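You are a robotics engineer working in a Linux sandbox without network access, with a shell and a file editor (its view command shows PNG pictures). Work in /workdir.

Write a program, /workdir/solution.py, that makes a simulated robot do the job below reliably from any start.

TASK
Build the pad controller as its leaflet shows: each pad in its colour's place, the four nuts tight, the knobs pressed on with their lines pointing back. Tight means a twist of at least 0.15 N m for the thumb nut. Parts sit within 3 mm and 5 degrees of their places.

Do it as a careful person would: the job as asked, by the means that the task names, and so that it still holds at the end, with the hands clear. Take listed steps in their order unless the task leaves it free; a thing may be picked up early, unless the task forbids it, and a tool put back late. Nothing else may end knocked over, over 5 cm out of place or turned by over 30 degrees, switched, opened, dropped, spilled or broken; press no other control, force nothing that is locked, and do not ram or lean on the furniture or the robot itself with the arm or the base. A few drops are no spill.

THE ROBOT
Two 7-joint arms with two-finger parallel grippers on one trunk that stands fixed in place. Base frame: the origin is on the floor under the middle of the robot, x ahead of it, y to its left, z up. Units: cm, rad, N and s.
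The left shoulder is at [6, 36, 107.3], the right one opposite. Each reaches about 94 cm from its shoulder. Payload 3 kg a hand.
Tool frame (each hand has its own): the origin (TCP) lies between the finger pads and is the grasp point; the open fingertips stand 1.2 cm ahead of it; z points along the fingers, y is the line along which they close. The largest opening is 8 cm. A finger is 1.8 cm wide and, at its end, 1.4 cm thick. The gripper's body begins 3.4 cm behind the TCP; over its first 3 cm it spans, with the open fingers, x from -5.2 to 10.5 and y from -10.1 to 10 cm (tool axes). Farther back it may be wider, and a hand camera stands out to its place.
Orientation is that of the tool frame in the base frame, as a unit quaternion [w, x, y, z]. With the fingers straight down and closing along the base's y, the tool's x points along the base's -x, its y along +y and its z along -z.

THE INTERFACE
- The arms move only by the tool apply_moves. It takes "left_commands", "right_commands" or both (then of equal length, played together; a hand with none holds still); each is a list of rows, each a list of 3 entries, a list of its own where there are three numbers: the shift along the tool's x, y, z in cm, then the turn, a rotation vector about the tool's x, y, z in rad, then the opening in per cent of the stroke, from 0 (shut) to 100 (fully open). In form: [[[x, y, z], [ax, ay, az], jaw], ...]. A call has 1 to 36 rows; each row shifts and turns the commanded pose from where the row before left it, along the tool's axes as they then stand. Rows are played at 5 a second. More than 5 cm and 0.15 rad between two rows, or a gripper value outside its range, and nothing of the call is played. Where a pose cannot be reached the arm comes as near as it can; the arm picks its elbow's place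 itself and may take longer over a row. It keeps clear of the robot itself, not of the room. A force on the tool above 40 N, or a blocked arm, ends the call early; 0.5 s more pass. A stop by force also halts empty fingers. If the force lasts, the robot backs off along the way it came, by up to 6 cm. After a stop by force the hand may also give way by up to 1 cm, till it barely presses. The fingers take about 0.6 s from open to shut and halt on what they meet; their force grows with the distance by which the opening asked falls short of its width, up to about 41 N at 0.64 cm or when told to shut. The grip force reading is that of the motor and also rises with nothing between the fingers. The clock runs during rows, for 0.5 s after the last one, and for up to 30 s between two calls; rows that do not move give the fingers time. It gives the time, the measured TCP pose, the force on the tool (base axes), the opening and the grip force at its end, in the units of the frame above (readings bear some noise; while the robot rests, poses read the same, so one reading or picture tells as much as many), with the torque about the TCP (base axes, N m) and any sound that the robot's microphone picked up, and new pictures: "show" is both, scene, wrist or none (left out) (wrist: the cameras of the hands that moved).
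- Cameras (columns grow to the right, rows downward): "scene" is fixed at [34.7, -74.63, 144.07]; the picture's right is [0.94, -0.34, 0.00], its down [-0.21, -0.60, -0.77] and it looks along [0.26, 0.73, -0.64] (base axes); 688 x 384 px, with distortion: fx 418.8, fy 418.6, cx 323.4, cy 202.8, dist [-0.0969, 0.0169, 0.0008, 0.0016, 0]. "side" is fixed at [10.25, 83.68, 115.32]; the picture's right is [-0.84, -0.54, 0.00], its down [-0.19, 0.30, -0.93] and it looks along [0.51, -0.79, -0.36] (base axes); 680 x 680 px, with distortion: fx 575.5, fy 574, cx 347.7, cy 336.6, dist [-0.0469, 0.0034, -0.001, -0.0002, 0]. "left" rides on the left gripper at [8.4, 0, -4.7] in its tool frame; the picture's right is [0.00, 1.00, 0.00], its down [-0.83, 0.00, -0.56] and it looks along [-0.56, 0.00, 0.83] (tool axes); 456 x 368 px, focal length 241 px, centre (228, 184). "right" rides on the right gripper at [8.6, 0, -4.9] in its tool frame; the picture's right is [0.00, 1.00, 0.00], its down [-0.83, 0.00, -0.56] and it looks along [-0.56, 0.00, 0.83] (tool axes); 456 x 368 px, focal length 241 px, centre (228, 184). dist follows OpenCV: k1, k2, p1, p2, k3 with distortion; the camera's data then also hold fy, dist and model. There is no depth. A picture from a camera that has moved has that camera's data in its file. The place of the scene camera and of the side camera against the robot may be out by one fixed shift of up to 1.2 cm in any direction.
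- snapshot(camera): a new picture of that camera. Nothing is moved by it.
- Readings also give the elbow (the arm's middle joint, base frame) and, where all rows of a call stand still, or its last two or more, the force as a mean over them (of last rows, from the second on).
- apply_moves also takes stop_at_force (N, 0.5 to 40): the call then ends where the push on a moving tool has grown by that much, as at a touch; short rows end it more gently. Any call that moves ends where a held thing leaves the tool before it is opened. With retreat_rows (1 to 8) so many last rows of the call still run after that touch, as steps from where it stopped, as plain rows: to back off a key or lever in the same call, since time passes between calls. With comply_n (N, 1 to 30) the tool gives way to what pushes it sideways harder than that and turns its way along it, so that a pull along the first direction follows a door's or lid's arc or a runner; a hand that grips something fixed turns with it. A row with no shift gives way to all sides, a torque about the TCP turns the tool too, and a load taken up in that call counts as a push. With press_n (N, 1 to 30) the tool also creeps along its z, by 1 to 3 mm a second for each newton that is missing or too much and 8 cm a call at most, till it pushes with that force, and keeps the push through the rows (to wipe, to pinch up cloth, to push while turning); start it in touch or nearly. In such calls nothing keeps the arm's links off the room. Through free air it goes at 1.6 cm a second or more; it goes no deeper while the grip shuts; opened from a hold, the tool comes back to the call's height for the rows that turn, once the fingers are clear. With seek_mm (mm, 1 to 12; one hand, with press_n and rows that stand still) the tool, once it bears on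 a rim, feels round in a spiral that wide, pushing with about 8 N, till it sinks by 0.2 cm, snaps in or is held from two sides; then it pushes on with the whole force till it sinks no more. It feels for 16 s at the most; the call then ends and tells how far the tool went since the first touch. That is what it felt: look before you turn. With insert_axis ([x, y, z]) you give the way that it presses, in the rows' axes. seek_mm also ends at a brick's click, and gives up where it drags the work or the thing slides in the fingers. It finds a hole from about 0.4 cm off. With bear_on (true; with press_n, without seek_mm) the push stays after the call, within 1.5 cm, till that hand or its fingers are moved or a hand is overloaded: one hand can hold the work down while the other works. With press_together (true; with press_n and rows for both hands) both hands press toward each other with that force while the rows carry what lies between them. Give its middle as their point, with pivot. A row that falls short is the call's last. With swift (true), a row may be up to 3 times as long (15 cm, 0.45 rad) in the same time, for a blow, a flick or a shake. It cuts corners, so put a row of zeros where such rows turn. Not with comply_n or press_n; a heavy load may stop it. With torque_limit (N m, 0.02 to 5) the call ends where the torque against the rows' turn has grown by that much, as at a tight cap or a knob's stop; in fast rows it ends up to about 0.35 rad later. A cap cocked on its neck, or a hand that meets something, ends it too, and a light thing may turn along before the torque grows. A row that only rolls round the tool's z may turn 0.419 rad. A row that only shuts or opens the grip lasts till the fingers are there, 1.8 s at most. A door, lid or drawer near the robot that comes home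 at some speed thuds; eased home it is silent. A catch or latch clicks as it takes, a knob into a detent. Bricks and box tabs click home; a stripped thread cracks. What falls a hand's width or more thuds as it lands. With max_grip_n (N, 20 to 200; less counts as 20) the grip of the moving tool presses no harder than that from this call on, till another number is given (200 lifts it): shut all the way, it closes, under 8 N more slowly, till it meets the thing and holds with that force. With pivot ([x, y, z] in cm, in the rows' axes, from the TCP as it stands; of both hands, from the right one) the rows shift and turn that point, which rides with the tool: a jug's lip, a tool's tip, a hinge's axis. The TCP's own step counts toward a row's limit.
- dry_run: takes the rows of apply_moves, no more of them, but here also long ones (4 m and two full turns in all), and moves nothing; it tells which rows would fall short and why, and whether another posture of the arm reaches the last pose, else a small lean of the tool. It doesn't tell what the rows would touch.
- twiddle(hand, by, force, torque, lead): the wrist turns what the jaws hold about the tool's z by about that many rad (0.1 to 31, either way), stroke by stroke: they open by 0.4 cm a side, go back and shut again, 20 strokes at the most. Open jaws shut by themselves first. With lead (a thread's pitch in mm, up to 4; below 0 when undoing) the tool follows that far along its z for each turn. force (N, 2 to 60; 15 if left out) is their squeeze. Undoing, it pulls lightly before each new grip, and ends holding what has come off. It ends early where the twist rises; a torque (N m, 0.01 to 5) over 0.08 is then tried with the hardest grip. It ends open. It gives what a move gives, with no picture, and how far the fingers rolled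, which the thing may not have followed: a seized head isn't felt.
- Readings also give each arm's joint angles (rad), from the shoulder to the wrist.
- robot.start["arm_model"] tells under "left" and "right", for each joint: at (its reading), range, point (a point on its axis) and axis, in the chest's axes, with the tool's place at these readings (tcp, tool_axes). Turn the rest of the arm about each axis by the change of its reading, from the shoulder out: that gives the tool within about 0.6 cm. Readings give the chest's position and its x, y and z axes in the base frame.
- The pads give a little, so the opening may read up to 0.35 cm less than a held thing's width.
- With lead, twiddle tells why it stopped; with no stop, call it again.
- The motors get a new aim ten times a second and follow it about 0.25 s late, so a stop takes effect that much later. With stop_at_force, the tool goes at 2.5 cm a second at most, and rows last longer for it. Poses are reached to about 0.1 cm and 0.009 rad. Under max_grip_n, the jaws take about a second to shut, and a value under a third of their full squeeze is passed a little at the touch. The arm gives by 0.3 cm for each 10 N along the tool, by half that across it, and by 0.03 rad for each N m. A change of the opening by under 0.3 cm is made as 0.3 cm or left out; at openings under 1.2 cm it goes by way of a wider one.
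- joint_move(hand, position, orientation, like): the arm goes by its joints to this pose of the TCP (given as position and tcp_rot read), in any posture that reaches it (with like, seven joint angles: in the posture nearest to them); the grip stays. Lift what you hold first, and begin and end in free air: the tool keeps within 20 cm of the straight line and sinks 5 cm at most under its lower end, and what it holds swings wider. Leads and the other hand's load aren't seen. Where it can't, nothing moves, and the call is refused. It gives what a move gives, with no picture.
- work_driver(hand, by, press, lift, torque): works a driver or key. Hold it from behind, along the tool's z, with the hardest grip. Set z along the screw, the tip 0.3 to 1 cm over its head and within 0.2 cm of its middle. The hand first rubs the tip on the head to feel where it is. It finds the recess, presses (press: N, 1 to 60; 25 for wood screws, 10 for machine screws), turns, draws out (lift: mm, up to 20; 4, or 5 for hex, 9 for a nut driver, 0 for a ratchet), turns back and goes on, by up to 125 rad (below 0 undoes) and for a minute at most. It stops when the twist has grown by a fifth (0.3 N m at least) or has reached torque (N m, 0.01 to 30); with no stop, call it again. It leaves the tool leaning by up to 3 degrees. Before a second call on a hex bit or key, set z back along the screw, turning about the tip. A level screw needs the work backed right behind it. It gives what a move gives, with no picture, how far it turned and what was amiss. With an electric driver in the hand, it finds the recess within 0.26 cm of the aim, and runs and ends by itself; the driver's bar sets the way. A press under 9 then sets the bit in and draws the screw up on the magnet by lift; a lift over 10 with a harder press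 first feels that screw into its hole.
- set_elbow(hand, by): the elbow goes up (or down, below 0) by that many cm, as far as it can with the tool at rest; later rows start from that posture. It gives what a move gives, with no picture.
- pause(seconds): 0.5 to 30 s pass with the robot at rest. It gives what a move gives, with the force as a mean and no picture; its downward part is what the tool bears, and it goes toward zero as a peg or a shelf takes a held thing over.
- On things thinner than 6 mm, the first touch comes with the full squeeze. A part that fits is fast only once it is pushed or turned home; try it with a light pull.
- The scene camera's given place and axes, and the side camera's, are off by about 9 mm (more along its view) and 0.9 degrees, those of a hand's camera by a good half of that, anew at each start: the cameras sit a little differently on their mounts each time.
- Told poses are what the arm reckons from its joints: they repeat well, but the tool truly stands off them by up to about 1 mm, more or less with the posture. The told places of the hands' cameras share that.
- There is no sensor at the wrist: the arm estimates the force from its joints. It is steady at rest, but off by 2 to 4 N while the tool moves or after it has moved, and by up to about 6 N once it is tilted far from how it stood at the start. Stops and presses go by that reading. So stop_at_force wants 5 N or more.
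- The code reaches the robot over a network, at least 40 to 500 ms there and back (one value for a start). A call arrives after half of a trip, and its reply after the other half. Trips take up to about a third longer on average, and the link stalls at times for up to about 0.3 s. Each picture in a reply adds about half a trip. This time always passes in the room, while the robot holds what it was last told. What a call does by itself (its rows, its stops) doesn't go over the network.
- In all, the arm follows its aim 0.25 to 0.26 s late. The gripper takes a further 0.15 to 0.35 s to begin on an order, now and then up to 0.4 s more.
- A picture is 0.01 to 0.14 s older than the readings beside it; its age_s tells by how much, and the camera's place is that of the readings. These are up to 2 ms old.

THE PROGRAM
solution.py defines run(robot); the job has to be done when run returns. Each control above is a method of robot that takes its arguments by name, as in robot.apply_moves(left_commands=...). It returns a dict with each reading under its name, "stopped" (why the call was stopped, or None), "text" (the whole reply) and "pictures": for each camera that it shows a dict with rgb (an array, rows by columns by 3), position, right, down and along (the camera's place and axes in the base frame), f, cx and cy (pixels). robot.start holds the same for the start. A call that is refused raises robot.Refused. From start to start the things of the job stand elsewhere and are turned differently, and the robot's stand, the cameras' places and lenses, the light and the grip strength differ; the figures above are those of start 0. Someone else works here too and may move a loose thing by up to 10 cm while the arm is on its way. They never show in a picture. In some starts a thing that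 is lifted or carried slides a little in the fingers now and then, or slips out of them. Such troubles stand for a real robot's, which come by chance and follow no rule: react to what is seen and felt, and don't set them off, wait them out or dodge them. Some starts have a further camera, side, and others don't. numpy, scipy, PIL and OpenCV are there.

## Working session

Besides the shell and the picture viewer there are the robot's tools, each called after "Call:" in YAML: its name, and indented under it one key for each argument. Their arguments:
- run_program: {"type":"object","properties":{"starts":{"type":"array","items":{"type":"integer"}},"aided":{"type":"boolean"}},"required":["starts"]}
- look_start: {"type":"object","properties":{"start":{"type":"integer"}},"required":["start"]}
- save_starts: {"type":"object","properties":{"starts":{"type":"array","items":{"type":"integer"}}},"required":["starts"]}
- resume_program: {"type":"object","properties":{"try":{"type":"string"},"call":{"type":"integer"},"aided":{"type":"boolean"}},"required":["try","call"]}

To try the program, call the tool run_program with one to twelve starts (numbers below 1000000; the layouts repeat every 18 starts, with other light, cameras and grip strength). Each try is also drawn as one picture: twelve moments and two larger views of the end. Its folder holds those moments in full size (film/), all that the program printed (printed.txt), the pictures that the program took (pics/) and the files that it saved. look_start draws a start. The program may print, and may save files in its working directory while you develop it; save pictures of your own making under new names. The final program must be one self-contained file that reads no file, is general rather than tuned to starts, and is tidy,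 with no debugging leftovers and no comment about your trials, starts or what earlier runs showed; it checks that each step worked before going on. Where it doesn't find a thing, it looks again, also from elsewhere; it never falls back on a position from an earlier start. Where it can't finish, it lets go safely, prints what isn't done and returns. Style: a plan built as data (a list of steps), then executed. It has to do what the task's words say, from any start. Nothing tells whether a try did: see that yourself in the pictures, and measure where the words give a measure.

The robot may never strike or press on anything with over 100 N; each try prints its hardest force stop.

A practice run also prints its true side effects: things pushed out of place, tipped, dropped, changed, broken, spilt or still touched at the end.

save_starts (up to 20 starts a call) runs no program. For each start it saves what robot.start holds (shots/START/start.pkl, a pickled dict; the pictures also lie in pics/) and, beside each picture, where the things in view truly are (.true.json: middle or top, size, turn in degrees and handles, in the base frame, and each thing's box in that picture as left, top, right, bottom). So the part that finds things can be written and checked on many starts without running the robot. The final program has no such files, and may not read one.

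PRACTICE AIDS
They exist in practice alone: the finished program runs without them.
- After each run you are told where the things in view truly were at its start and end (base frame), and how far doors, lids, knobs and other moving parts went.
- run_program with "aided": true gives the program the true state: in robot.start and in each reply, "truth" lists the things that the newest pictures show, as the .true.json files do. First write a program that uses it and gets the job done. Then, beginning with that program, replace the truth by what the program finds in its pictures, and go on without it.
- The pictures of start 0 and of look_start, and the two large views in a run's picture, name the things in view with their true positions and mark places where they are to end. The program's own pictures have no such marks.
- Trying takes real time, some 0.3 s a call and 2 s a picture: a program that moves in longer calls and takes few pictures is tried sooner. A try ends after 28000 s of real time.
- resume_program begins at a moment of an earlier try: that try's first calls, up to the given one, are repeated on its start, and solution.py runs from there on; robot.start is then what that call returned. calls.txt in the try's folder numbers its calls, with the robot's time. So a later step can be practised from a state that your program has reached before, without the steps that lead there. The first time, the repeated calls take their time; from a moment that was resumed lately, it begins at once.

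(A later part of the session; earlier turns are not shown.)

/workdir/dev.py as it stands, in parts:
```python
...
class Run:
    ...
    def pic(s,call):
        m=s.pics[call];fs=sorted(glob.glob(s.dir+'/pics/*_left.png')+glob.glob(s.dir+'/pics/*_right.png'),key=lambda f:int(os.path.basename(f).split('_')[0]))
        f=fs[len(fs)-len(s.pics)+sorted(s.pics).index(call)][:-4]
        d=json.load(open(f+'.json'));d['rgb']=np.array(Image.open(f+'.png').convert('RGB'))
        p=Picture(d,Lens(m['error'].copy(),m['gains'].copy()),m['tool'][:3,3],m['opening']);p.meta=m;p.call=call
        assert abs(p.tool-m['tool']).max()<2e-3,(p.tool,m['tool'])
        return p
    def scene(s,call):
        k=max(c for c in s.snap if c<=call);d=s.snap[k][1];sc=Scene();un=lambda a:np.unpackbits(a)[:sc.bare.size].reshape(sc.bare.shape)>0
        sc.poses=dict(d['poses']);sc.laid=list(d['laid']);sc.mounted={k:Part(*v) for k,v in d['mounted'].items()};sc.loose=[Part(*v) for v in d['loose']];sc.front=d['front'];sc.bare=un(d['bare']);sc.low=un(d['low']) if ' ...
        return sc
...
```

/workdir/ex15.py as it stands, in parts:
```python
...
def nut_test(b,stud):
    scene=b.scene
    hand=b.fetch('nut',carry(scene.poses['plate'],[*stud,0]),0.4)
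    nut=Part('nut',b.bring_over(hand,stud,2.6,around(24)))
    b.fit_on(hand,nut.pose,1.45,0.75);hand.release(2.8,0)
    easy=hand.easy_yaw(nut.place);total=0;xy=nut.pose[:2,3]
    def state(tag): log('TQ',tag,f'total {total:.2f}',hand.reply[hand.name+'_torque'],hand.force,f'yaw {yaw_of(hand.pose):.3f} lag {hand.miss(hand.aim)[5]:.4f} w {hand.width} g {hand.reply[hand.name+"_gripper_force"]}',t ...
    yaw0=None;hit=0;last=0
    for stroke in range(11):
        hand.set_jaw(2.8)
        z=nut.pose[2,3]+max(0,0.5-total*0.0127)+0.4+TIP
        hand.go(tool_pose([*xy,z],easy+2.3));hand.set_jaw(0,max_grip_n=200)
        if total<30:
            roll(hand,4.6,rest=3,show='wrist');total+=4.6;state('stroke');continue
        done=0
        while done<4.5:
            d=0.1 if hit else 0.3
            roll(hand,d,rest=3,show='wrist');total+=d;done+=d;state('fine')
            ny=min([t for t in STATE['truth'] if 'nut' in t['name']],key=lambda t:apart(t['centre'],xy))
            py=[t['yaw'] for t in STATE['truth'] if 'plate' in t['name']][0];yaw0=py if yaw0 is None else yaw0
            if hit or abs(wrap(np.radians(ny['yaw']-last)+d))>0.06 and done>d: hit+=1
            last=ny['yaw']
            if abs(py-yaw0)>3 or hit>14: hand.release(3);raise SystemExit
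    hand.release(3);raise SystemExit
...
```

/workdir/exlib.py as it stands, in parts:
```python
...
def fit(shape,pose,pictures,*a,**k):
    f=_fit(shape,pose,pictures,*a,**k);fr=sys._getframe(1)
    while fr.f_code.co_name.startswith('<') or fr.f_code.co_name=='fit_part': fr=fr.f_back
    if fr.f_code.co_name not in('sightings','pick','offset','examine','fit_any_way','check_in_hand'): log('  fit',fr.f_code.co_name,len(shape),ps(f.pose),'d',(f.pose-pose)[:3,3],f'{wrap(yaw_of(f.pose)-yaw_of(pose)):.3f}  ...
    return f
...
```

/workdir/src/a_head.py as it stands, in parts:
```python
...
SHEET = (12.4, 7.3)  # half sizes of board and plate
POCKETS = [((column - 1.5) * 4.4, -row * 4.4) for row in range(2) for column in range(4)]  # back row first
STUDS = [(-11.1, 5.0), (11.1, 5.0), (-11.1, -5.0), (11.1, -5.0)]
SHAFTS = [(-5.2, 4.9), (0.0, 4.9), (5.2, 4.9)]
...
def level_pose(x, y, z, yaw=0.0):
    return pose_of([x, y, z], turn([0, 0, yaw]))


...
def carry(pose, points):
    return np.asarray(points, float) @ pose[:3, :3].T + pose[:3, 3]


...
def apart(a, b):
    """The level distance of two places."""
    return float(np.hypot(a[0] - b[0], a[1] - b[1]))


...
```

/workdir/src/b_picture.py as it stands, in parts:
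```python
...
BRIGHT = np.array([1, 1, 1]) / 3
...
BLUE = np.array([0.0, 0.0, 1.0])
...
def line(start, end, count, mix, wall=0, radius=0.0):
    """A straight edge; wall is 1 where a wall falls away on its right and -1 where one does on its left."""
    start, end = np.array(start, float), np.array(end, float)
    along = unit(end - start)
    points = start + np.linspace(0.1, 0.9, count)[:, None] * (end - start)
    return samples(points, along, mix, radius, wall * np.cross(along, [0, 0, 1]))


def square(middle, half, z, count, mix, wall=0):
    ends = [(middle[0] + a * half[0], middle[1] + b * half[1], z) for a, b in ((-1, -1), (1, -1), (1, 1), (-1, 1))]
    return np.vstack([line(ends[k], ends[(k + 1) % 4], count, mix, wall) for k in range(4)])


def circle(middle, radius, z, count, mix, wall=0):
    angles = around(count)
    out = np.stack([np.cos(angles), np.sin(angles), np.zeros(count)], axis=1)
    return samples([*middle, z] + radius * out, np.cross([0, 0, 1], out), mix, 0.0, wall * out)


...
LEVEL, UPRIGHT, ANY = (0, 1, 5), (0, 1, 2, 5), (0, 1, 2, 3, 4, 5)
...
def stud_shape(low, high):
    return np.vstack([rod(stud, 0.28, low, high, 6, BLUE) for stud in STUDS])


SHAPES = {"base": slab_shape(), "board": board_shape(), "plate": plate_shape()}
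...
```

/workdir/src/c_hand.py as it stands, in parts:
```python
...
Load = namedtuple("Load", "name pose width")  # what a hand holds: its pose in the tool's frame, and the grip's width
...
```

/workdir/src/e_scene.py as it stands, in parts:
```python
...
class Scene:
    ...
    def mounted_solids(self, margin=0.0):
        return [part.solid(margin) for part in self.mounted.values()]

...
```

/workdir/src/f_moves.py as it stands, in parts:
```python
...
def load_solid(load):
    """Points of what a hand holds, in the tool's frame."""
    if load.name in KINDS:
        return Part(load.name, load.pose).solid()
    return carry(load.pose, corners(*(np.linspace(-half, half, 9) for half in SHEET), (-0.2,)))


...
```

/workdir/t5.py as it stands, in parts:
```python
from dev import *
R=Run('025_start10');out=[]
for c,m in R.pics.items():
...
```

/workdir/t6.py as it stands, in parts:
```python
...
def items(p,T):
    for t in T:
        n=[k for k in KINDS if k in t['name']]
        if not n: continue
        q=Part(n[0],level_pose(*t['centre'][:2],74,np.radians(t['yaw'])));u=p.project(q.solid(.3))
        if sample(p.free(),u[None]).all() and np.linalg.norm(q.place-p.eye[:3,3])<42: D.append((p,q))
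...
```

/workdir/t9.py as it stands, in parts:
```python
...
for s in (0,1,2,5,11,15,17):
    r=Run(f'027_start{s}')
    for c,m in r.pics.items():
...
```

Call:
run_program:
  starts: [2,3,13]
  aided: true

```text
start 2: the program ran to its end; ended at 603 s after 310 calls; force stops 0; side effects: none; picture: runs/029_start2/film.png
truly, at the start (base frame, cm): pad circuit board middle [58.5, 13.7, 77.3], turned 5.0 degrees; face plate middle [58.9, -39.1, 76.1], turned -179.0 degrees; yellow drum pad middle [45.8, -10.5, 74.7], turned -94.0 degrees; purple drum pad middle [40.8, 16.3, 74.7], turned -153.0 degrees; purple drum pad middle [50.4, -22.8, 74.7], turned -6.0 degrees; blue drum pad middle [48.6, -28.4, 74.7], turned -88.0 degrees; red drum pad middle [37.4, -14.7, 74.7], turned -81.0 degrees; yellow drum pad middle [42.0, -0.5, 74.7], turned -35.0 degrees; red drum pad middle [50.1, -3.4, 74.7], turned -66.0 degrees; blue drum pad middle [52.1, -12.6, 74.7], turned 131.0 degrees; thumb nut middle [47.8, -49.8, 74.7], turned -157.0 degrees; thumb nut middle [41.0, -23.9, 74.7], turned 24.0 degrees; thumb nut middle [42.0, -56.1, 74.7], turned -174.0 degrees; thumb nut middle [76.3, -54.7, 74.7], turned 68.0 degrees; black knob middle [44.3, 26.2, 74.9], turned -70.0 degrees; black knob middle [49.6, 27.7, 74.9], turned -108.0 degrees
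truly, at the end (base frame, cm): pad circuit board middle [59.1, -12.0, 76.9], turned -90.0 degrees; face plate middle [59.1, -12.1, 76.6], turned -90.0 degrees; yellow drum pad middle [45.8, -10.5, 74.7], turned -94.0 degrees; purple drum pad middle [40.8, 16.3, 74.7], turned -153.0 degrees; purple drum pad middle [42.4, -29.4, 74.7], turned 1.0 degrees; blue drum pad middle [41.6, -35.7, 74.7], turned -90.0 degrees; red drum pad middle [37.4, -14.7, 74.7], turned -81.0 degrees; yellow drum pad middle [42.0, -0.5, 74.7], turned -35.0 degrees; red drum pad middle [41.7, 6.8, 74.7], turned -60.0 degrees; blue drum pad middle [44.7, -16.8, 74.7], turned 136.0 degrees; thumb nut middle [47.8, -49.8, 74.7], turned -157.0 degrees; thumb nut middle [64.1, -1.0, 77.5], turned -34.0 degrees; thumb nut middle [42.0, -56.1, 74.7], turned -174.0 degrees; thumb nut middle [76.3, -54.7, 74.7], turned 68.0 degrees; black knob middle [44.3, 26.2, 74.9], turned -70.0 degrees; black knob middle [49.6, 27.7, 74.9], turned -108.0 degrees
calls 310 pics 54 sim 603.4 real 524 cpu 18

start 3: the program ran to its end; ended at 591 s after 292 calls; force stops 0; side effects: none; picture: runs/029_start3/film.png
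truly, at the start (base frame, cm): pad circuit board middle [61.2, 21.0, 77.3], turned -2.0 degrees; face plate middle [64.1, -26.6, 76.1], turned -180.0 degrees; yellow drum pad middle [50.9, -7.9, 74.7], turned -106.0 degrees; purple drum pad middle [50.6, 9.3, 74.7], turned -130.0 degrees; purple drum pad middle [39.8, -16.3, 74.7], turned -81.0 degrees; blue drum pad middle [46.2, 3.0, 74.7], turned 166.0 degrees; red drum pad middle [39.8, 25.1, 74.7], turned 119.0 degrees; yellow drum pad middle [42.8, 31.6, 74.7], turned 12.0 degrees; red drum pad middle [46.5, -14.4, 74.7], turned 119.0 degrees; blue drum pad middle [43.8, 9.4, 74.7], turned 163.0 degrees; thumb nut middle [43.0, -24.8, 74.7], turned -95.0 degrees; thumb nut middle [76.7, -42.9, 74.7], turned 12.0 degrees; thumb nut middle [45.2, -20.2, 74.7], turned 147.0 degrees; thumb nut middle [56.2, -48.2, 74.7], turned 17.0 degrees; black knob middle [43.4, 37.9, 74.9], turned -45.0 degrees; black knob middle [56.5, 36.2, 74.9], turned -151.0 degrees
truly, at the end (base frame, cm): pad circuit board middle [60.5, -2.0, 76.9], turned -90.0 degrees; face plate middle [60.5, -1.9, 76.6], turned -90.0 degrees; yellow drum pad middle [44.8, -6.8, 74.7], turned -105.0 degrees; purple drum pad middle [43.7, 16.2, 74.7], turned -136.0 degrees; purple drum pad middle [39.8, -16.3, 74.7], turned -81.0 degrees; blue drum pad middle [46.2, 3.0, 74.7], turned 166.0 degrees; red drum pad middle [39.8, 25.1, 74.7], turned 119.0 degrees; yellow drum pad middle [42.8, 31.6, 74.7], turned 12.0 degrees; red drum pad middle [46.5, -14.4, 74.7], turned 119.0 degrees; blue drum pad middle [43.8, 9.4, 74.7], turned 163.0 degrees; thumb nut middle [43.0, -24.8, 74.7], turned -95.0 degrees; thumb nut middle [76.7, -42.9, 74.7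], turned 12.0 degrees; thumb nut middle [65.4, 9.2, 77.5], turned 75.0 degrees; thumb nut middle [56.2, -48.2, 74.7], turned 17.0 degrees; black knob middle [43.4, 37.9, 74.9], turned -45.0 degrees; black knob middle [56.5, 36.2, 74.9], turned -151.0 degrees
bring the base within reach: the purple isn't as it was seen
calls 292 pics 53 sim 591.4 real 500 cpu 17

start 13: the program ran to its end; ended at 647 s after 287 calls; force stops 0; side effects: none; picture: runs/029_start13/film.png
truly, at the start (base frame, cm): pad circuit board middle [58.1, 22.1, 77.3], turned -3.0 degrees; face plate middle [55.9, -27.9, 76.1], turned -179.0 degrees; yellow drum pad middle [41.4, 4.6, 74.7], turned 59.0 degrees; purple drum pad middle [39.8, 18.6, 74.7], turned 60.0 degrees; purple drum pad middle [38.2, -13.6, 74.7], turned 176.0 degrees; blue drum pad middle [51.1, 4.0, 74.7], turned -106.0 degrees; red drum pad middle [44.4, -10.7, 74.7], turned -112.0 degrees; yellow drum pad middle [51.2, -12.0, 74.7], turned -45.0 degrees; red drum pad middle [38.6, -20.4, 74.7], turned 54.0 degrees; blue drum pad middle [52.2, -3.2, 74.7], turned -69.0 degrees; thumb nut middle [56.1, -42.9, 74.7], turned 24.0 degrees; thumb nut middle [45.6, -49.1, 74.7], turned 104.0 degrees; thumb nut middle [58.2, -50.0, 74.7], turned -99.0 degrees; thumb nut middle [80.9, -19.5, 74.7], turned 167.0 degrees; black knob middle [41.6, 25.1, 74.9], turned 81.0 degrees; black knob middle [52.6, 35.9, 74.9], turned -128.0 degrees
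truly, at the end (base frame, cm): pad circuit board middle [58.5, -2.0, 76.9], turned -89.0 degrees; face plate middle [58.4, -1.9, 76.6], turned -89.0 degrees; yellow drum pad middle [41.4, 4.6, 74.7], turned 59.0 degrees; purple drum pad middle [39.8, 18.6, 74.7], turned 60.0 degrees; purple drum pad middle [38.2, -13.6, 74.7], turned 176.0 degrees; blue drum pad middle [44.2, -2.0, 74.7], turned -105.0 degrees; red drum pad middle [44.4, -10.7, 74.7], turned -112.0 degrees; yellow drum pad middle [45.0, -16.8, 74.7], turned -46.0 degrees; red drum pad middle [38.6, -20.4, 74.7], turned 54.0 degrees; blue drum pad middle [44.2, 10.8, 74.7], turned -75.0 degrees; thumb nut middle [63.4, 9.2, 77.5], turned -20.0 degrees; thumb nut middle [45.6, -49.1, 74.7], turned 104.0 degrees; thumb nut middle [58.2, -50.0, 74.7], turned -99.0 degrees; thumb nut middle [80.9, -19.5, 74.7], turned 167.0 degrees; black knob middle [41.6, 25.1, 74.9], turned 81.0 degrees; black knob middle [52.6, 35.9, 74.9], turned -128.0 degrees
calls 287 pics 49 sim 646.8 real 565 cpu 16
```

```bash
cd /workdir; for s in 2 3 13; do echo "-- $s"; grep "TQ\|!!" runs/029_start$s/log.txt | cut -c9-200 | sed 's/true \[[^]]*\]//; s/tilt 0//; s/\] \[[^]]*\] yaw/] yaw/' | tail -26; done
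```

```text
-- 2
fine total 34.90 [0.2, 0.04, 0.21] yaw 0.929 lag -0.0015 w 1.89 g 31.2  143.0  [76.8, 78.3] [-90.0]
fine total 35.20 [0.14, -0.15, 0.17] yaw 0.633 lag -0.0052 w 1.89 g 31.5  126.0  [76.7, 78.2] [-90.0]
fine total 35.50 [0.23, -0.05, 0.03] yaw 0.334 lag -0.0060 w 1.89 g 30.8  109.0  [76.7, 78.2] [-90.0]
fine total 35.80 [0.26, 0.03, -0.01] yaw 0.034 lag -0.0064 w 1.89 g 31.2  92.0  [76.7, 78.2] [-90.0]
fine total 36.10 [0.25, 0.02, 0.05] yaw -0.267 lag -0.0056 w 1.89 g 30.7  75.0  [76.7, 78.2] [-90.0]
fine total 36.40 [0.23, -0.13, 0.2] yaw -0.566 lag -0.0068 w 1.89 g 30.8  57.0  [76.7, 78.2] [-90.0]
fine total 36.70 [0.04, -0.06, 0.02] yaw -0.869 lag -0.0033 w 1.89 g 30.7  40.0  [76.7, 78.2] [-90.0]
fine total 37.00 [0.31, 0.07, 0.1] yaw -1.165 lag -0.0075 w 1.89 g 30.5  23.0  [76.7, 78.2] [-90.0]
fine total 37.30 [0.05, 0.15, 0.07] yaw -2.953 lag -0.0008 w 1.89 g 31.2  6.0  [76.7, 78.2] [-90.0]
fine total 37.60 [0.0, 0.11, 0.16] yaw 3.029 lag -0.0005 w 1.89 g 30.9  -9.0  [76.7, 78.2] [-90.0]
fine total 37.90 [-0.03, 0.14, 0.02] yaw 2.733 lag -0.0037 w 1.89 g 31.0  -23.0  [76.7, 78.2] [-90.0]
fine total 38.20 [0.04, 0.33, 0.11] yaw 2.431 lag -0.0021 w 1.89 g 30.6  -34.0  [76.7, 78.2] [-90.0]
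fine total 38.30 [0.01, 0.26, 0.13] yaw 2.336 lag -0.0070 w 1.91 g 31.1  -34.0  [76.7, 78.2] [-90.0]
fine total 38.40 [0.23, 0.05, 0.24] yaw 2.235 lag -0.0059 w 1.91 g 31.3  -34.0  [76.7, 78.2] [-90.0]
fine total 38.50 [0.33, -0.01, -0.04] yaw 2.131 lag -0.0021 w 1.89 g 31.0  -34.0  [76.7, 78.2] [-90.0]
fine total 38.60 [0.28, 0.09, 0.05] yaw 2.036 lag -0.0070 w 1.89 g 30.4  -34.0  [76.7, 78.2] [-90.0]
fine total 38.70 [0.43, -0.02, 0.1] yaw 1.938 lag -0.0088 w 1.89 g 30.9  -34.0  [76.7, 78.2] [-90.0]
fine total 38.80 [0.16, 0.16, 0.17] yaw 1.836 lag -0.0072 w 1.89 g 31.1  -34.0  [76.7, 78.2] [-90.0]
fine total 38.90 [0.23, -0.05, 0.1] yaw 1.732 lag -0.0031 w 1.91 g 31.1  -34.0  [76.7, 78.2] [-90.0]
fine total 39.00 [0.39, -0.12, 0.06] yaw 1.633 lag -0.0040 w 1.89 g 30.7  -34.0  [76.7, 78.2] [-90.0]
fine total 39.10 [0.42, 0.12, 0.01] yaw 1.531 lag -0.0022 w 1.89 g 30.7  -34.0  [76.7, 78.2] [-90.0]
fine total 39.20 [0.44, 0.04, 0.3] yaw 1.436 lag -0.0073 w 1.89 g 31.1  -34.0  [76.7, 78.2] [-90.0]
fine total 39.30 [0.39, 0.22, 0.12] yaw 1.337 lag -0.0080 w 1.89 g 30.5  -34.0  [76.7, 78.2] [-90.0]
fine total 39.40 [0.2, 0.07, 0.22] yaw 1.233 lag -0.0036 w 1.91 g 30.9  -35.0  [76.7, 78.2] [-90.0]
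fine total 39.50 [0.2, -0.09, -0.04] yaw 1.132 lag -0.0026 w 1.89 g 31.3  -35.0  [76.7, 78.2] [-90.0]
fine total 39.60 [0.23, 0.04, -0.15] yaw 1.033 lag -0.0038 w 1.89 g 30.9  -34.0  [76.7, 78.2] [-90.0]
-- 3
fine total 34.90 [-0.28, 0.23, 0.08] yaw 1.036 lag 0.0002 w 1.87 g 44.2  -92.0  [76.8, 78.3] [-90.0]
fine total 35.20 [-0.46, 0.26, 0.0] yaw 0.736 lag -0.0008 w 1.87 g 43.9  -109.0  [76.7, 78.2] [-90.0]
fine total 35.50 [-0.56, 0.45, -0.03] yaw 0.436 lag 0.0001 w 1.87 g 43.8  -126.0  [76.7, 78.2] [-90.0]
fine total 35.80 [-0.32, 0.26, 0.07] yaw 0.138 lag -0.0023 w 1.87 g 43.9  -143.0  [76.7, 78.2] [-90.0]
fine total 36.10 [-0.41, 0.26, -0.01] yaw -0.158 lag -0.0061 w 1.87 g 43.7  -160.0  [76.7, 78.2] [-90.0]
fine total 36.40 [-0.41, 0.14, -0.04] yaw -0.464 lag -0.0000 w 1.87 g 44.1  -178.0  [76.7, 78.2] [-90.0]
fine total 36.70 [-0.23, 0.11, 0.09] yaw -0.760 lag -0.0044 w 1.87 g 43.7  165.0  [76.7, 78.2] [-90.0]
fine total 37.00 [-0.45, 0.04, 0.13] yaw -1.063 lag -0.0009 w 1.87 g 43.9  148.0  [76.7, 78.2] [-90.0]
fine total 37.30 [-0.35, 0.3, -0.06] yaw -2.845 lag -0.0018 w 1.87 g 43.6  131.0  [76.7, 78.2] [-90.0]
fine total 37.60 [-0.37, 0.33, -0.03] yaw 3.134 lag 0.0033 w 1.87 g 43.9  114.0  [76.7, 78.2] [-90.0]
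fine total 37.90 [-0.65, 0.24, -0.03] yaw 2.841 lag -0.0037 w 1.87 g 44.2  100.0  [76.7, 78.2] [-90.0]
fine total 38.20 [-0.27, 0.12, 0.35] yaw 2.540 lag -0.0036 w 1.87 g 44.3  87.0  [76.7, 78.2] [-90.0]
fine total 38.30 [-0.49, 0.68, 0.38] yaw 2.446 lag -0.0087 w 1.87 g 44.2  83.0  [76.7, 78.2] [-90.0]
fine total 38.40 [-0.09, 0.23, 0.22] yaw 2.345 lag -0.0081 w 1.87 g 43.8  79.0  [76.7, 78.2] [-90.0]
fine total 38.50 [-0.04, 0.09, 0.11] yaw 2.244 lag -0.0069 w 1.87 g 44.2  78.0  [76.7, 78.2] [-90.0]
fine total 38.60 [-0.04, 0.08, 0.15] yaw 2.147 lag -0.0103 w 1.91 g 43.9  77.0  [76.7, 78.2] [-90.0]
fine total 38.70 [-0.07, 0.28, -0.03] yaw 2.041 lag -0.0036 w 1.87 g 44.1  77.0  [76.7, 78.2] [-90.0]
fine total 38.80 [-0.38, 0.56, -0.04] yaw 1.941 lag -0.0037 w 1.87 g 44.1  77.0  [76.7, 78.2] [-90.0]
fine total 38.90 [-0.24, 0.73, 0.2] yaw 1.842 lag -0.0049 w 1.87 g 44.4  77.0  [76.7, 78.2] [-90.0]
fine total 39.00 [-0.21, 0.54, 0.14] yaw 1.745 lag -0.0081 w 1.87 g 44.1  76.0  [76.7, 78.2] [-90.0]
fine total 39.10 [-0.45, 0.32, 0.16] yaw 1.643 lag -0.0061 w 1.91 g 43.8  76.0  [76.7, 78.2] [-90.0]
fine total 39.20 [-0.35, 0.21, 0.08] yaw 1.543 lag -0.0056 w 1.91 g 43.9  76.0  [76.7, 78.2] [-90.0]
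fine total 39.30 [-0.36, 0.26, 0.12] yaw 1.439 lag -0.0023 w 1.87 g 44.1  76.0  [76.7, 78.2] [-90.0]
fine total 39.40 [-0.52, 0.27, 0.01] yaw 1.340 lag -0.0029 w 1.87 g 43.7  76.0  [76.7, 78.2] [-90.0]
fine total 39.50 [-0.35, 0.55, 0.04] yaw 1.245 lag -0.0085 w 1.87 g 43.4  75.0  [76.7, 78.2] [-90.0]
fine total 39.60 [-0.37, 0.4, 0.19] yaw 1.143 lag -0.0064 w 1.87 g 43.9  75.0  [76.7, 78.2] [-90.0]
-- 13
fine total 34.90 [-0.02, -0.39, -0.1] yaw 1.054 lag -0.0022 w 1.89 g 27.8  159.0  [76.8, 78.3] [-89.0]
fine total 35.20 [0.13, -0.02, -0.03] yaw 0.756 lag -0.0040 w 1.89 g 26.9  141.0  [76.7, 78.2] [-89.0]
fine total 35.50 [0.17, -0.25, -0.11] yaw 0.454 lag -0.0018 w 1.89 g 26.9  124.0  [76.7, 78.2] [-89.0]
fine total 35.80 [0.18, -0.27, -0.16] yaw 0.156 lag -0.0039 w 1.89 g 27.4  107.0  [76.7, 78.2] [-89.0]
fine total 36.10 [0.31, -0.28, -0.03] yaw -0.148 lag 0.0004 w 1.89 g 27.1  89.0  [76.7, 78.2] [-89.0]
fine total 36.40 [0.16, -0.08, -0.13] yaw -0.446 lag -0.0020 w 1.89 g 26.7  72.0  [76.7, 78.2] [-89.0]
fine total 36.70 [0.42, -0.1, -0.14] yaw -0.745 lag -0.0024 w 1.89 g 27.0  55.0  [76.7, 78.2] [-89.0]
fine total 37.00 [0.26, -0.12, -0.12] yaw -1.045 lag -0.0033 w 1.89 g 27.1  38.0  [76.7, 78.2] [-89.0]
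fine total 37.30 [0.03, -0.3, -0.1] yaw -2.824 lag -0.0053 w 1.89 g 26.8  21.0  [76.7, 78.2] [-89.0]
fine total 37.60 [0.19, -0.34, -0.05] yaw -3.128 lag -0.0019 w 1.89 g 27.1  3.0  [76.7, 78.2] [-89.0]
fine total 37.90 [-0.01, -0.24, -0.05] yaw 2.861 lag -0.0069 w 1.89 g 26.7  -13.0  [76.7, 78.2] [-89.0]
fine total 38.20 [0.34, -0.23, -0.14] yaw 2.559 lag -0.0057 w 1.93 g 26.7  -19.0  [76.7, 78.2] [-89.0]
fine total 38.30 [0.42, -0.12, -0.01] yaw 2.456 lag -0.0026 w 1.93 g 26.8  -19.0  [76.7, 78.2] [-89.0]
fine total 38.40 [0.17, -0.16, 0.03] yaw 2.356 lag -0.0020 w 1.89 g 26.3  -19.0  [76.7, 78.2] [-89.0]
fine total 38.50 [0.34, -0.31, -0.15] yaw 2.259 lag -0.0053 w 1.89 g 26.8  -19.0  [76.7, 78.2] [-89.0]
fine total 38.60 [0.13, -0.04, 0.02] yaw 2.156 lag -0.0024 w 1.89 g 26.8  -19.0  [76.7, 78.2] [-89.0]
fine total 38.70 [0.34, -0.31, 0.01] yaw 2.058 lag -0.0040 w 1.93 g 27.2  -19.0  [76.7, 78.2] [-89.0]
fine total 38.80 [0.14, -0.11, -0.03] yaw 1.953 lag 0.0003 w 1.93 g 27.0  -19.0  [76.7, 78.2] [-89.0]
fine total 38.90 [0.36, -0.09, -0.12] yaw 1.855 lag -0.0009 w 1.89 g 27.1  -19.0  [76.7, 78.2] [-89.0]
fine total 39.00 [0.15, -0.52, -0.11] yaw 1.758 lag -0.0040 w 1.89 g 27.1  -19.0  [76.7, 78.2] [-89.0]
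fine total 39.10 [0.34, -0.09, 0.03] yaw 1.660 lag -0.0062 w 1.89 g 26.9  -19.0  [76.7, 78.2] [-89.0]
fine total 39.20 [0.23, -0.14, 0.01] yaw 1.559 lag -0.0058 w 1.93 g 26.9  -20.0  [76.7, 78.2] [-89.0]
fine total 39.30 [0.26, -0.34, -0.03] yaw 1.460 lag -0.0067 w 1.93 g 27.1  -20.0  [76.7, 78.2] [-89.0]
fine total 39.40 [0.2, -0.12, -0.19] yaw 1.355 lag -0.0017 w 1.93 g 26.6  -20.0  [76.7, 78.2] [-89.0]
fine total 39.50 [0.25, -0.11, -0.24] yaw 1.254 lag -0.0005 w 1.89 g 27.2  -20.0  [76.7, 78.2] [-89.0]
fine total 39.60 [0.33, -0.05, -0.01] yaw 1.159 lag -0.0057 w 1.89 g 27.7  -20.0  [76.7, 78.2] [-89.0]
```

```bash
cd /workdir; cat > t8.py <<'E'
from dev import *
def dense():
    edges = [square((0, 0), SHEET, 0, 40, BRIGHT, 1)]
    edges += [square(pocket, (1.575, 1.575), 0, 6, -BLUE, -1) for pocket in POCKETS]
    edges += [circle(shaft, 0.4, 0, 12, -BRIGHT, -1) for shaft in SHAFTS]
    return np.vstack(edges + [circle(stud, 0.275, 0, 8, -BRIGHT, -1) for stud in STUDS])
def full(a,b,n,mix,wall):
    r=line(a,b,n,mix,wall);r[:,:3]=np.array(a)+np.linspace(.02,.98,n)[:,None]*(np.array(b)-a);return r
E=[(a*12.4,b*7.3,0) for a,b in ((-1,-1),(1,-1),(1,1),(-1,1))]
D2=np.vstack([full(E[k],E[(k+1)%4],36,BRIGHT,1) for k in range(4)]+[dense()[160:]])
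D3=np.vstack([D2,stud_shape(0.1,1.0)])
res={}
for name in ['025_start10']+[f'027_start{s}' for s in (0,1,2,5,11,15,17)]:
    r=Run(name);cs=sorted(r.pics)
    for c in cs:
        m=r.pics[c]
        if not m['tag'].startswith('bring_over') or m['load'][0]!='nut' or m['tool'][2,3]>84: continue
        p=r.pic(c);sc=r.scene(c);t=[t for t in m['truth'] if 'plate' in t['name']][0]
        if t['tilt'] or t['centre'][2]>76.7: continue
        T=level_pose(*t['centre'][:2],76.7,np.radians(t['yaw']));spot=min(STUDS,key=lambda s:apart(carry(T,[*s,0]),p.tool[:3,3]))
        if any(apart(x['centre'],carry(T,[*spot,0]))<.5 and x['centre'][2]<77.7 for x in m['truth'] if 'nut' in x['name']): continue
        load=carry(p.tool,load_solid(Load(*m['load'])));out=[];ref=None
        prev=cs[cs.index(c)-1]
        V={'two':(SHAPES['plate'],UPRIGHT,sc.mounted_solids(),[r.pic(prev),p] if r.pics[prev]['tag'].startswith('bring') else None),'lev':(SHAPES['plate'],LEVEL,sc.mounted_solids(),[p]),'d2':(D2,LEVEL,sc.mounted_solids(),[p]),'d2n':(D2,LEVEL,[],[p]),'d2nU':(D2,UPRIGHT,[],[p])}
        for k,(shp,fr,hid,pics) in V.items():
            if pics is None: out.append(' '*27);continue
            f=fit(shp,sc.poses['plate'],pics,fr,(8,6,4,3,2),[load]+hid);e=(carry(f.pose,[*spot,0])-carry(T,[*spot,0]))
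            res.setdefault(k,[]).append(np.hypot(*e[:2]));out.append(f'{e[0]:5.2f} {e[1]:5.2f} {e[2]:5.2f} {f.share:.2f} {f.count:3d}|')
        print(name[-7:],c,*out)
for k,v in res.items(): print(k,np.mean(v).round(3),np.max(v).round(3))
E
python t8.py; grep -h -B1 "left the tool" runs/02[2-7]*/log.txt | grep -v "^--" | cut -c1-110
```

```text
start10 467                             -0.01  0.01 -0.00 0.86  31|  0.00  0.01 -0.00 0.92  58|  0.01  0.01 -0.00 0.94  82|  0.02  0.02 -0.02 0.97  84|
start10 494                              0.02  0.04 -0.00 0.89  31|  0.03  0.04 -0.00 0.91  49|  0.04  0.03 -0.00 0.95 105|  0.04  0.03 -0.00 0.95 105|
start10 537                             -0.19  0.01 -0.00 0.81  13|  0.01  0.08 -0.00 0.93  25|  0.02  0.00 -0.00 0.89  92|  0.02 -0.03  0.02 0.90  92|
start10 653                              0.02  0.07 -0.00 0.92  22|  0.02  0.07 -0.00 0.96  44|  0.00  0.09 -0.00 0.96  90| -0.03  0.09 -0.05 0.98  92|
start10 672                             -0.23  0.05 -0.00 0.81  17| -0.23  0.06 -0.00 0.84  27| -0.10  0.08 -0.00 0.87  73| -0.01  0.05 -0.06 0.87  74|
start10 708                              1.12  0.11 -0.00 0.00   0| -0.07  0.10 -0.00 0.88  35|  0.07  0.14 -0.00 0.88  73|  0.13  0.12 -0.06 0.90  76|
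start10 727                              1.13  0.12 -0.00 0.38   8| -0.09  0.23 -0.00 0.84  21|  0.07  0.15 -0.00 0.91  77|  0.13  0.12 -0.07 0.95  71|
start10 746                              1.07  0.12 -0.00 0.42  10| -0.10  0.11 -0.00 0.90  37|  0.02  0.14 -0.00 0.85  76|  0.12  0.11 -0.07 0.92  84|
_start0 520  0.02 -0.10  0.04 0.89  84|  0.08 -0.09 -0.00 0.86  36|  0.08 -0.08 -0.00 0.92  61|  0.05 -0.08 -0.00 0.93  86|  0.02 -0.09  0.05 0.97  86|
_start1 431 -0.05  0.04 -0.01 0.90  82| -0.02  0.06 -0.00 0.91  31| -0.05  0.06 -0.00 0.92  46| -0.04  0.03 -0.00 0.89  79| -0.02 -0.00 -0.03 0.97  87|
_start2 417  0.12  0.01 -0.07 0.96  73|  0.05 -0.00 -0.00 0.89  25|  0.06 -0.00 -0.00 0.94  45|  0.09 -0.01 -0.00 0.88  61|  0.10  0.01 -0.05 0.96  68|
_start2 458  0.05 -0.00  0.02 0.88  71|  0.10 -0.00 -0.00 0.82  23|  0.10 -0.00 -0.00 0.86  37|  0.10 -0.01 -0.00 0.92  84|  0.10 -0.01 -0.00 0.92  84|
_start2 485  0.12 -0.05 -0.01 0.92  57|  0.10 -0.09 -0.00 0.88  21|  0.11 -0.08 -0.00 0.91  29|  0.14 -0.08 -0.00 0.95  58|  0.15 -0.07 -0.01 0.95  58|
_start5 443 -0.02  0.03  0.05 0.84  62| -0.03  0.12 -0.00 0.66  23| -0.02  0.12 -0.00 0.81  50| -0.04  0.10 -0.00 0.70  58| -0.03  0.04  0.06 0.93  77|
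start11 448  0.10 -0.05  0.06 0.91  86|  0.13 -0.02 -0.00 0.79  34|  0.14 -0.02 -0.00 0.87  58|  0.09 -0.03 -0.00 0.78  66|  0.06 -0.04  0.05 0.94  80|
start15 453  0.09 -0.07 -0.06 0.94  79|  0.02 -0.08 -0.00 0.92  33|  0.02 -0.08 -0.00 0.93  53|  0.05 -0.08 -0.00 0.94  77|  0.07 -0.08 -0.04 0.98  81|
start15 480  0.00  0.07 -0.03 0.81  83| -0.01  0.02 -0.00 0.82  33| -0.01  0.02 -0.00 0.90  56| -0.01  0.03 -0.00 0.92  66|  0.02  0.09 -0.03 0.92  66|
start15 506  0.20 -0.04 -0.03 0.87  59|  0.20 -0.10 -0.00 0.88  21|  0.19 -0.09 -0.00 0.91  32|  0.18 -0.08 -0.00 0.86  54|  0.18 -0.03 -0.03 0.84  53|
start15 556  0.02 -0.04 -0.06 0.89  58|  0.05 -0.11 -0.00 0.77  24|  0.05 -0.11 -0.00 0.91  51|  0.04 -0.10 -0.00 0.77  72|  0.03 -0.08 -0.05 0.86  81|
start17 470 -0.00  0.04 -0.01 0.85  75| -0.01  0.04 -0.00 0.88  36| -0.01  0.05 -0.00 0.93  63| -0.01  0.04 -0.00 0.93  75| -0.01  0.04  0.00 0.93  75|
lev 0.256 1.134
d2 0.11 0.249
d2n 0.098 0.2
d2nU 0.093 0.18
two 0.089 0.205
 187 > set_aside left left
 188   STOP apply_moves stopped in row 18 (left hand): the held thing left the tool; the commanded pose is now
 632 > bring_over right (-11.1, -5.0) 2.6 [0.    0.262 0.524 0.785 1.047 1.309 1.571 1.833 2.094 2.356 2.618 2
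 633   STOP apply_moves stopped in row 8 (right hand): the held thing left the tool; the commanded pose is now
 617 > set_aside right right
 618   STOP apply_moves stopped in row 9 (right hand): the held thing left the tool; the commanded pose is now
 156     mv l pick_sheet [68.92 32.82 78.33] e [0.07 0.02 0.03] [0.001 0.    0.   ] F [-2.3 -0.3 -2.8] w 0.97
 157   STOP apply_moves stopped in row 4 (left hand): the held thing left the tool; the commanded pose is now 
 566 > set_aside right left
 567   STOP apply_moves stopped in row 6 (right hand): the held thing left the tool; the commanded pose is now
 594 > set_aside right left
 595   STOP apply_moves stopped in row 7 (right hand): the held thing left the tool; the commanded pose is now
 684 > bring_over left (-11.1, 5.0) 2.6 [0.    0.262 0.524 0.785 1.047 1.309 1.571 1.833 2.094 2.356 2.618 2.8
 685   STOP apply_moves stopped in row 4 (left hand): the held thing left the tool; the commanded pose is now 
 345 > bring_over right (-2.2, -4.4) 2.7 [0.    1.571 3.142 4.712]
 346   STOP apply_moves stopped in row 7 (right hand): the held thing left the tool; the commanded pose is now
 417 > bring_over left (-11.1, 5.0) 2.6 [0.    0.262 0.524 0.785 1.047 1.309 1.571 1.833 2.094 2.356 2.618 2.8
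 418   STOP apply_moves stopped in row 5 (left hand): the held thing left the tool; the commanded pose is now 
 343 > bring_over right (-2.2, -4.4) 2.7 [0.    1.571 3.142 4.712]
 344   STOP apply_moves stopped in row 5 (right hand): the held thing left the tool; the commanded pose is now
 405     mv r pick_sheet [ 67.5  -21.99  77.91] e [-0.03  0.01 -0.05] [ 0.001 -0.    -0.001] F [ 0.8 -0.1  0.5
 406   STOP apply_moves stopped in row 4 (right hand): the held thing left the tool; the commanded pose is now
 472     mv r lower [69.13  2.99 78.93] e [-0.05 -0.03  0.01] [-0.003 -0.001  0.001] F [1.1 0.4 0.5] w 1.2
 473   STOP apply_moves stopped in row 2 (right hand): the held thing left the tool; the commanded pose is now
  97 > set_aside left left
  98   STOP apply_moves stopped in row 17 (left hand): the held thing left the tool; the commanded pose is now
```

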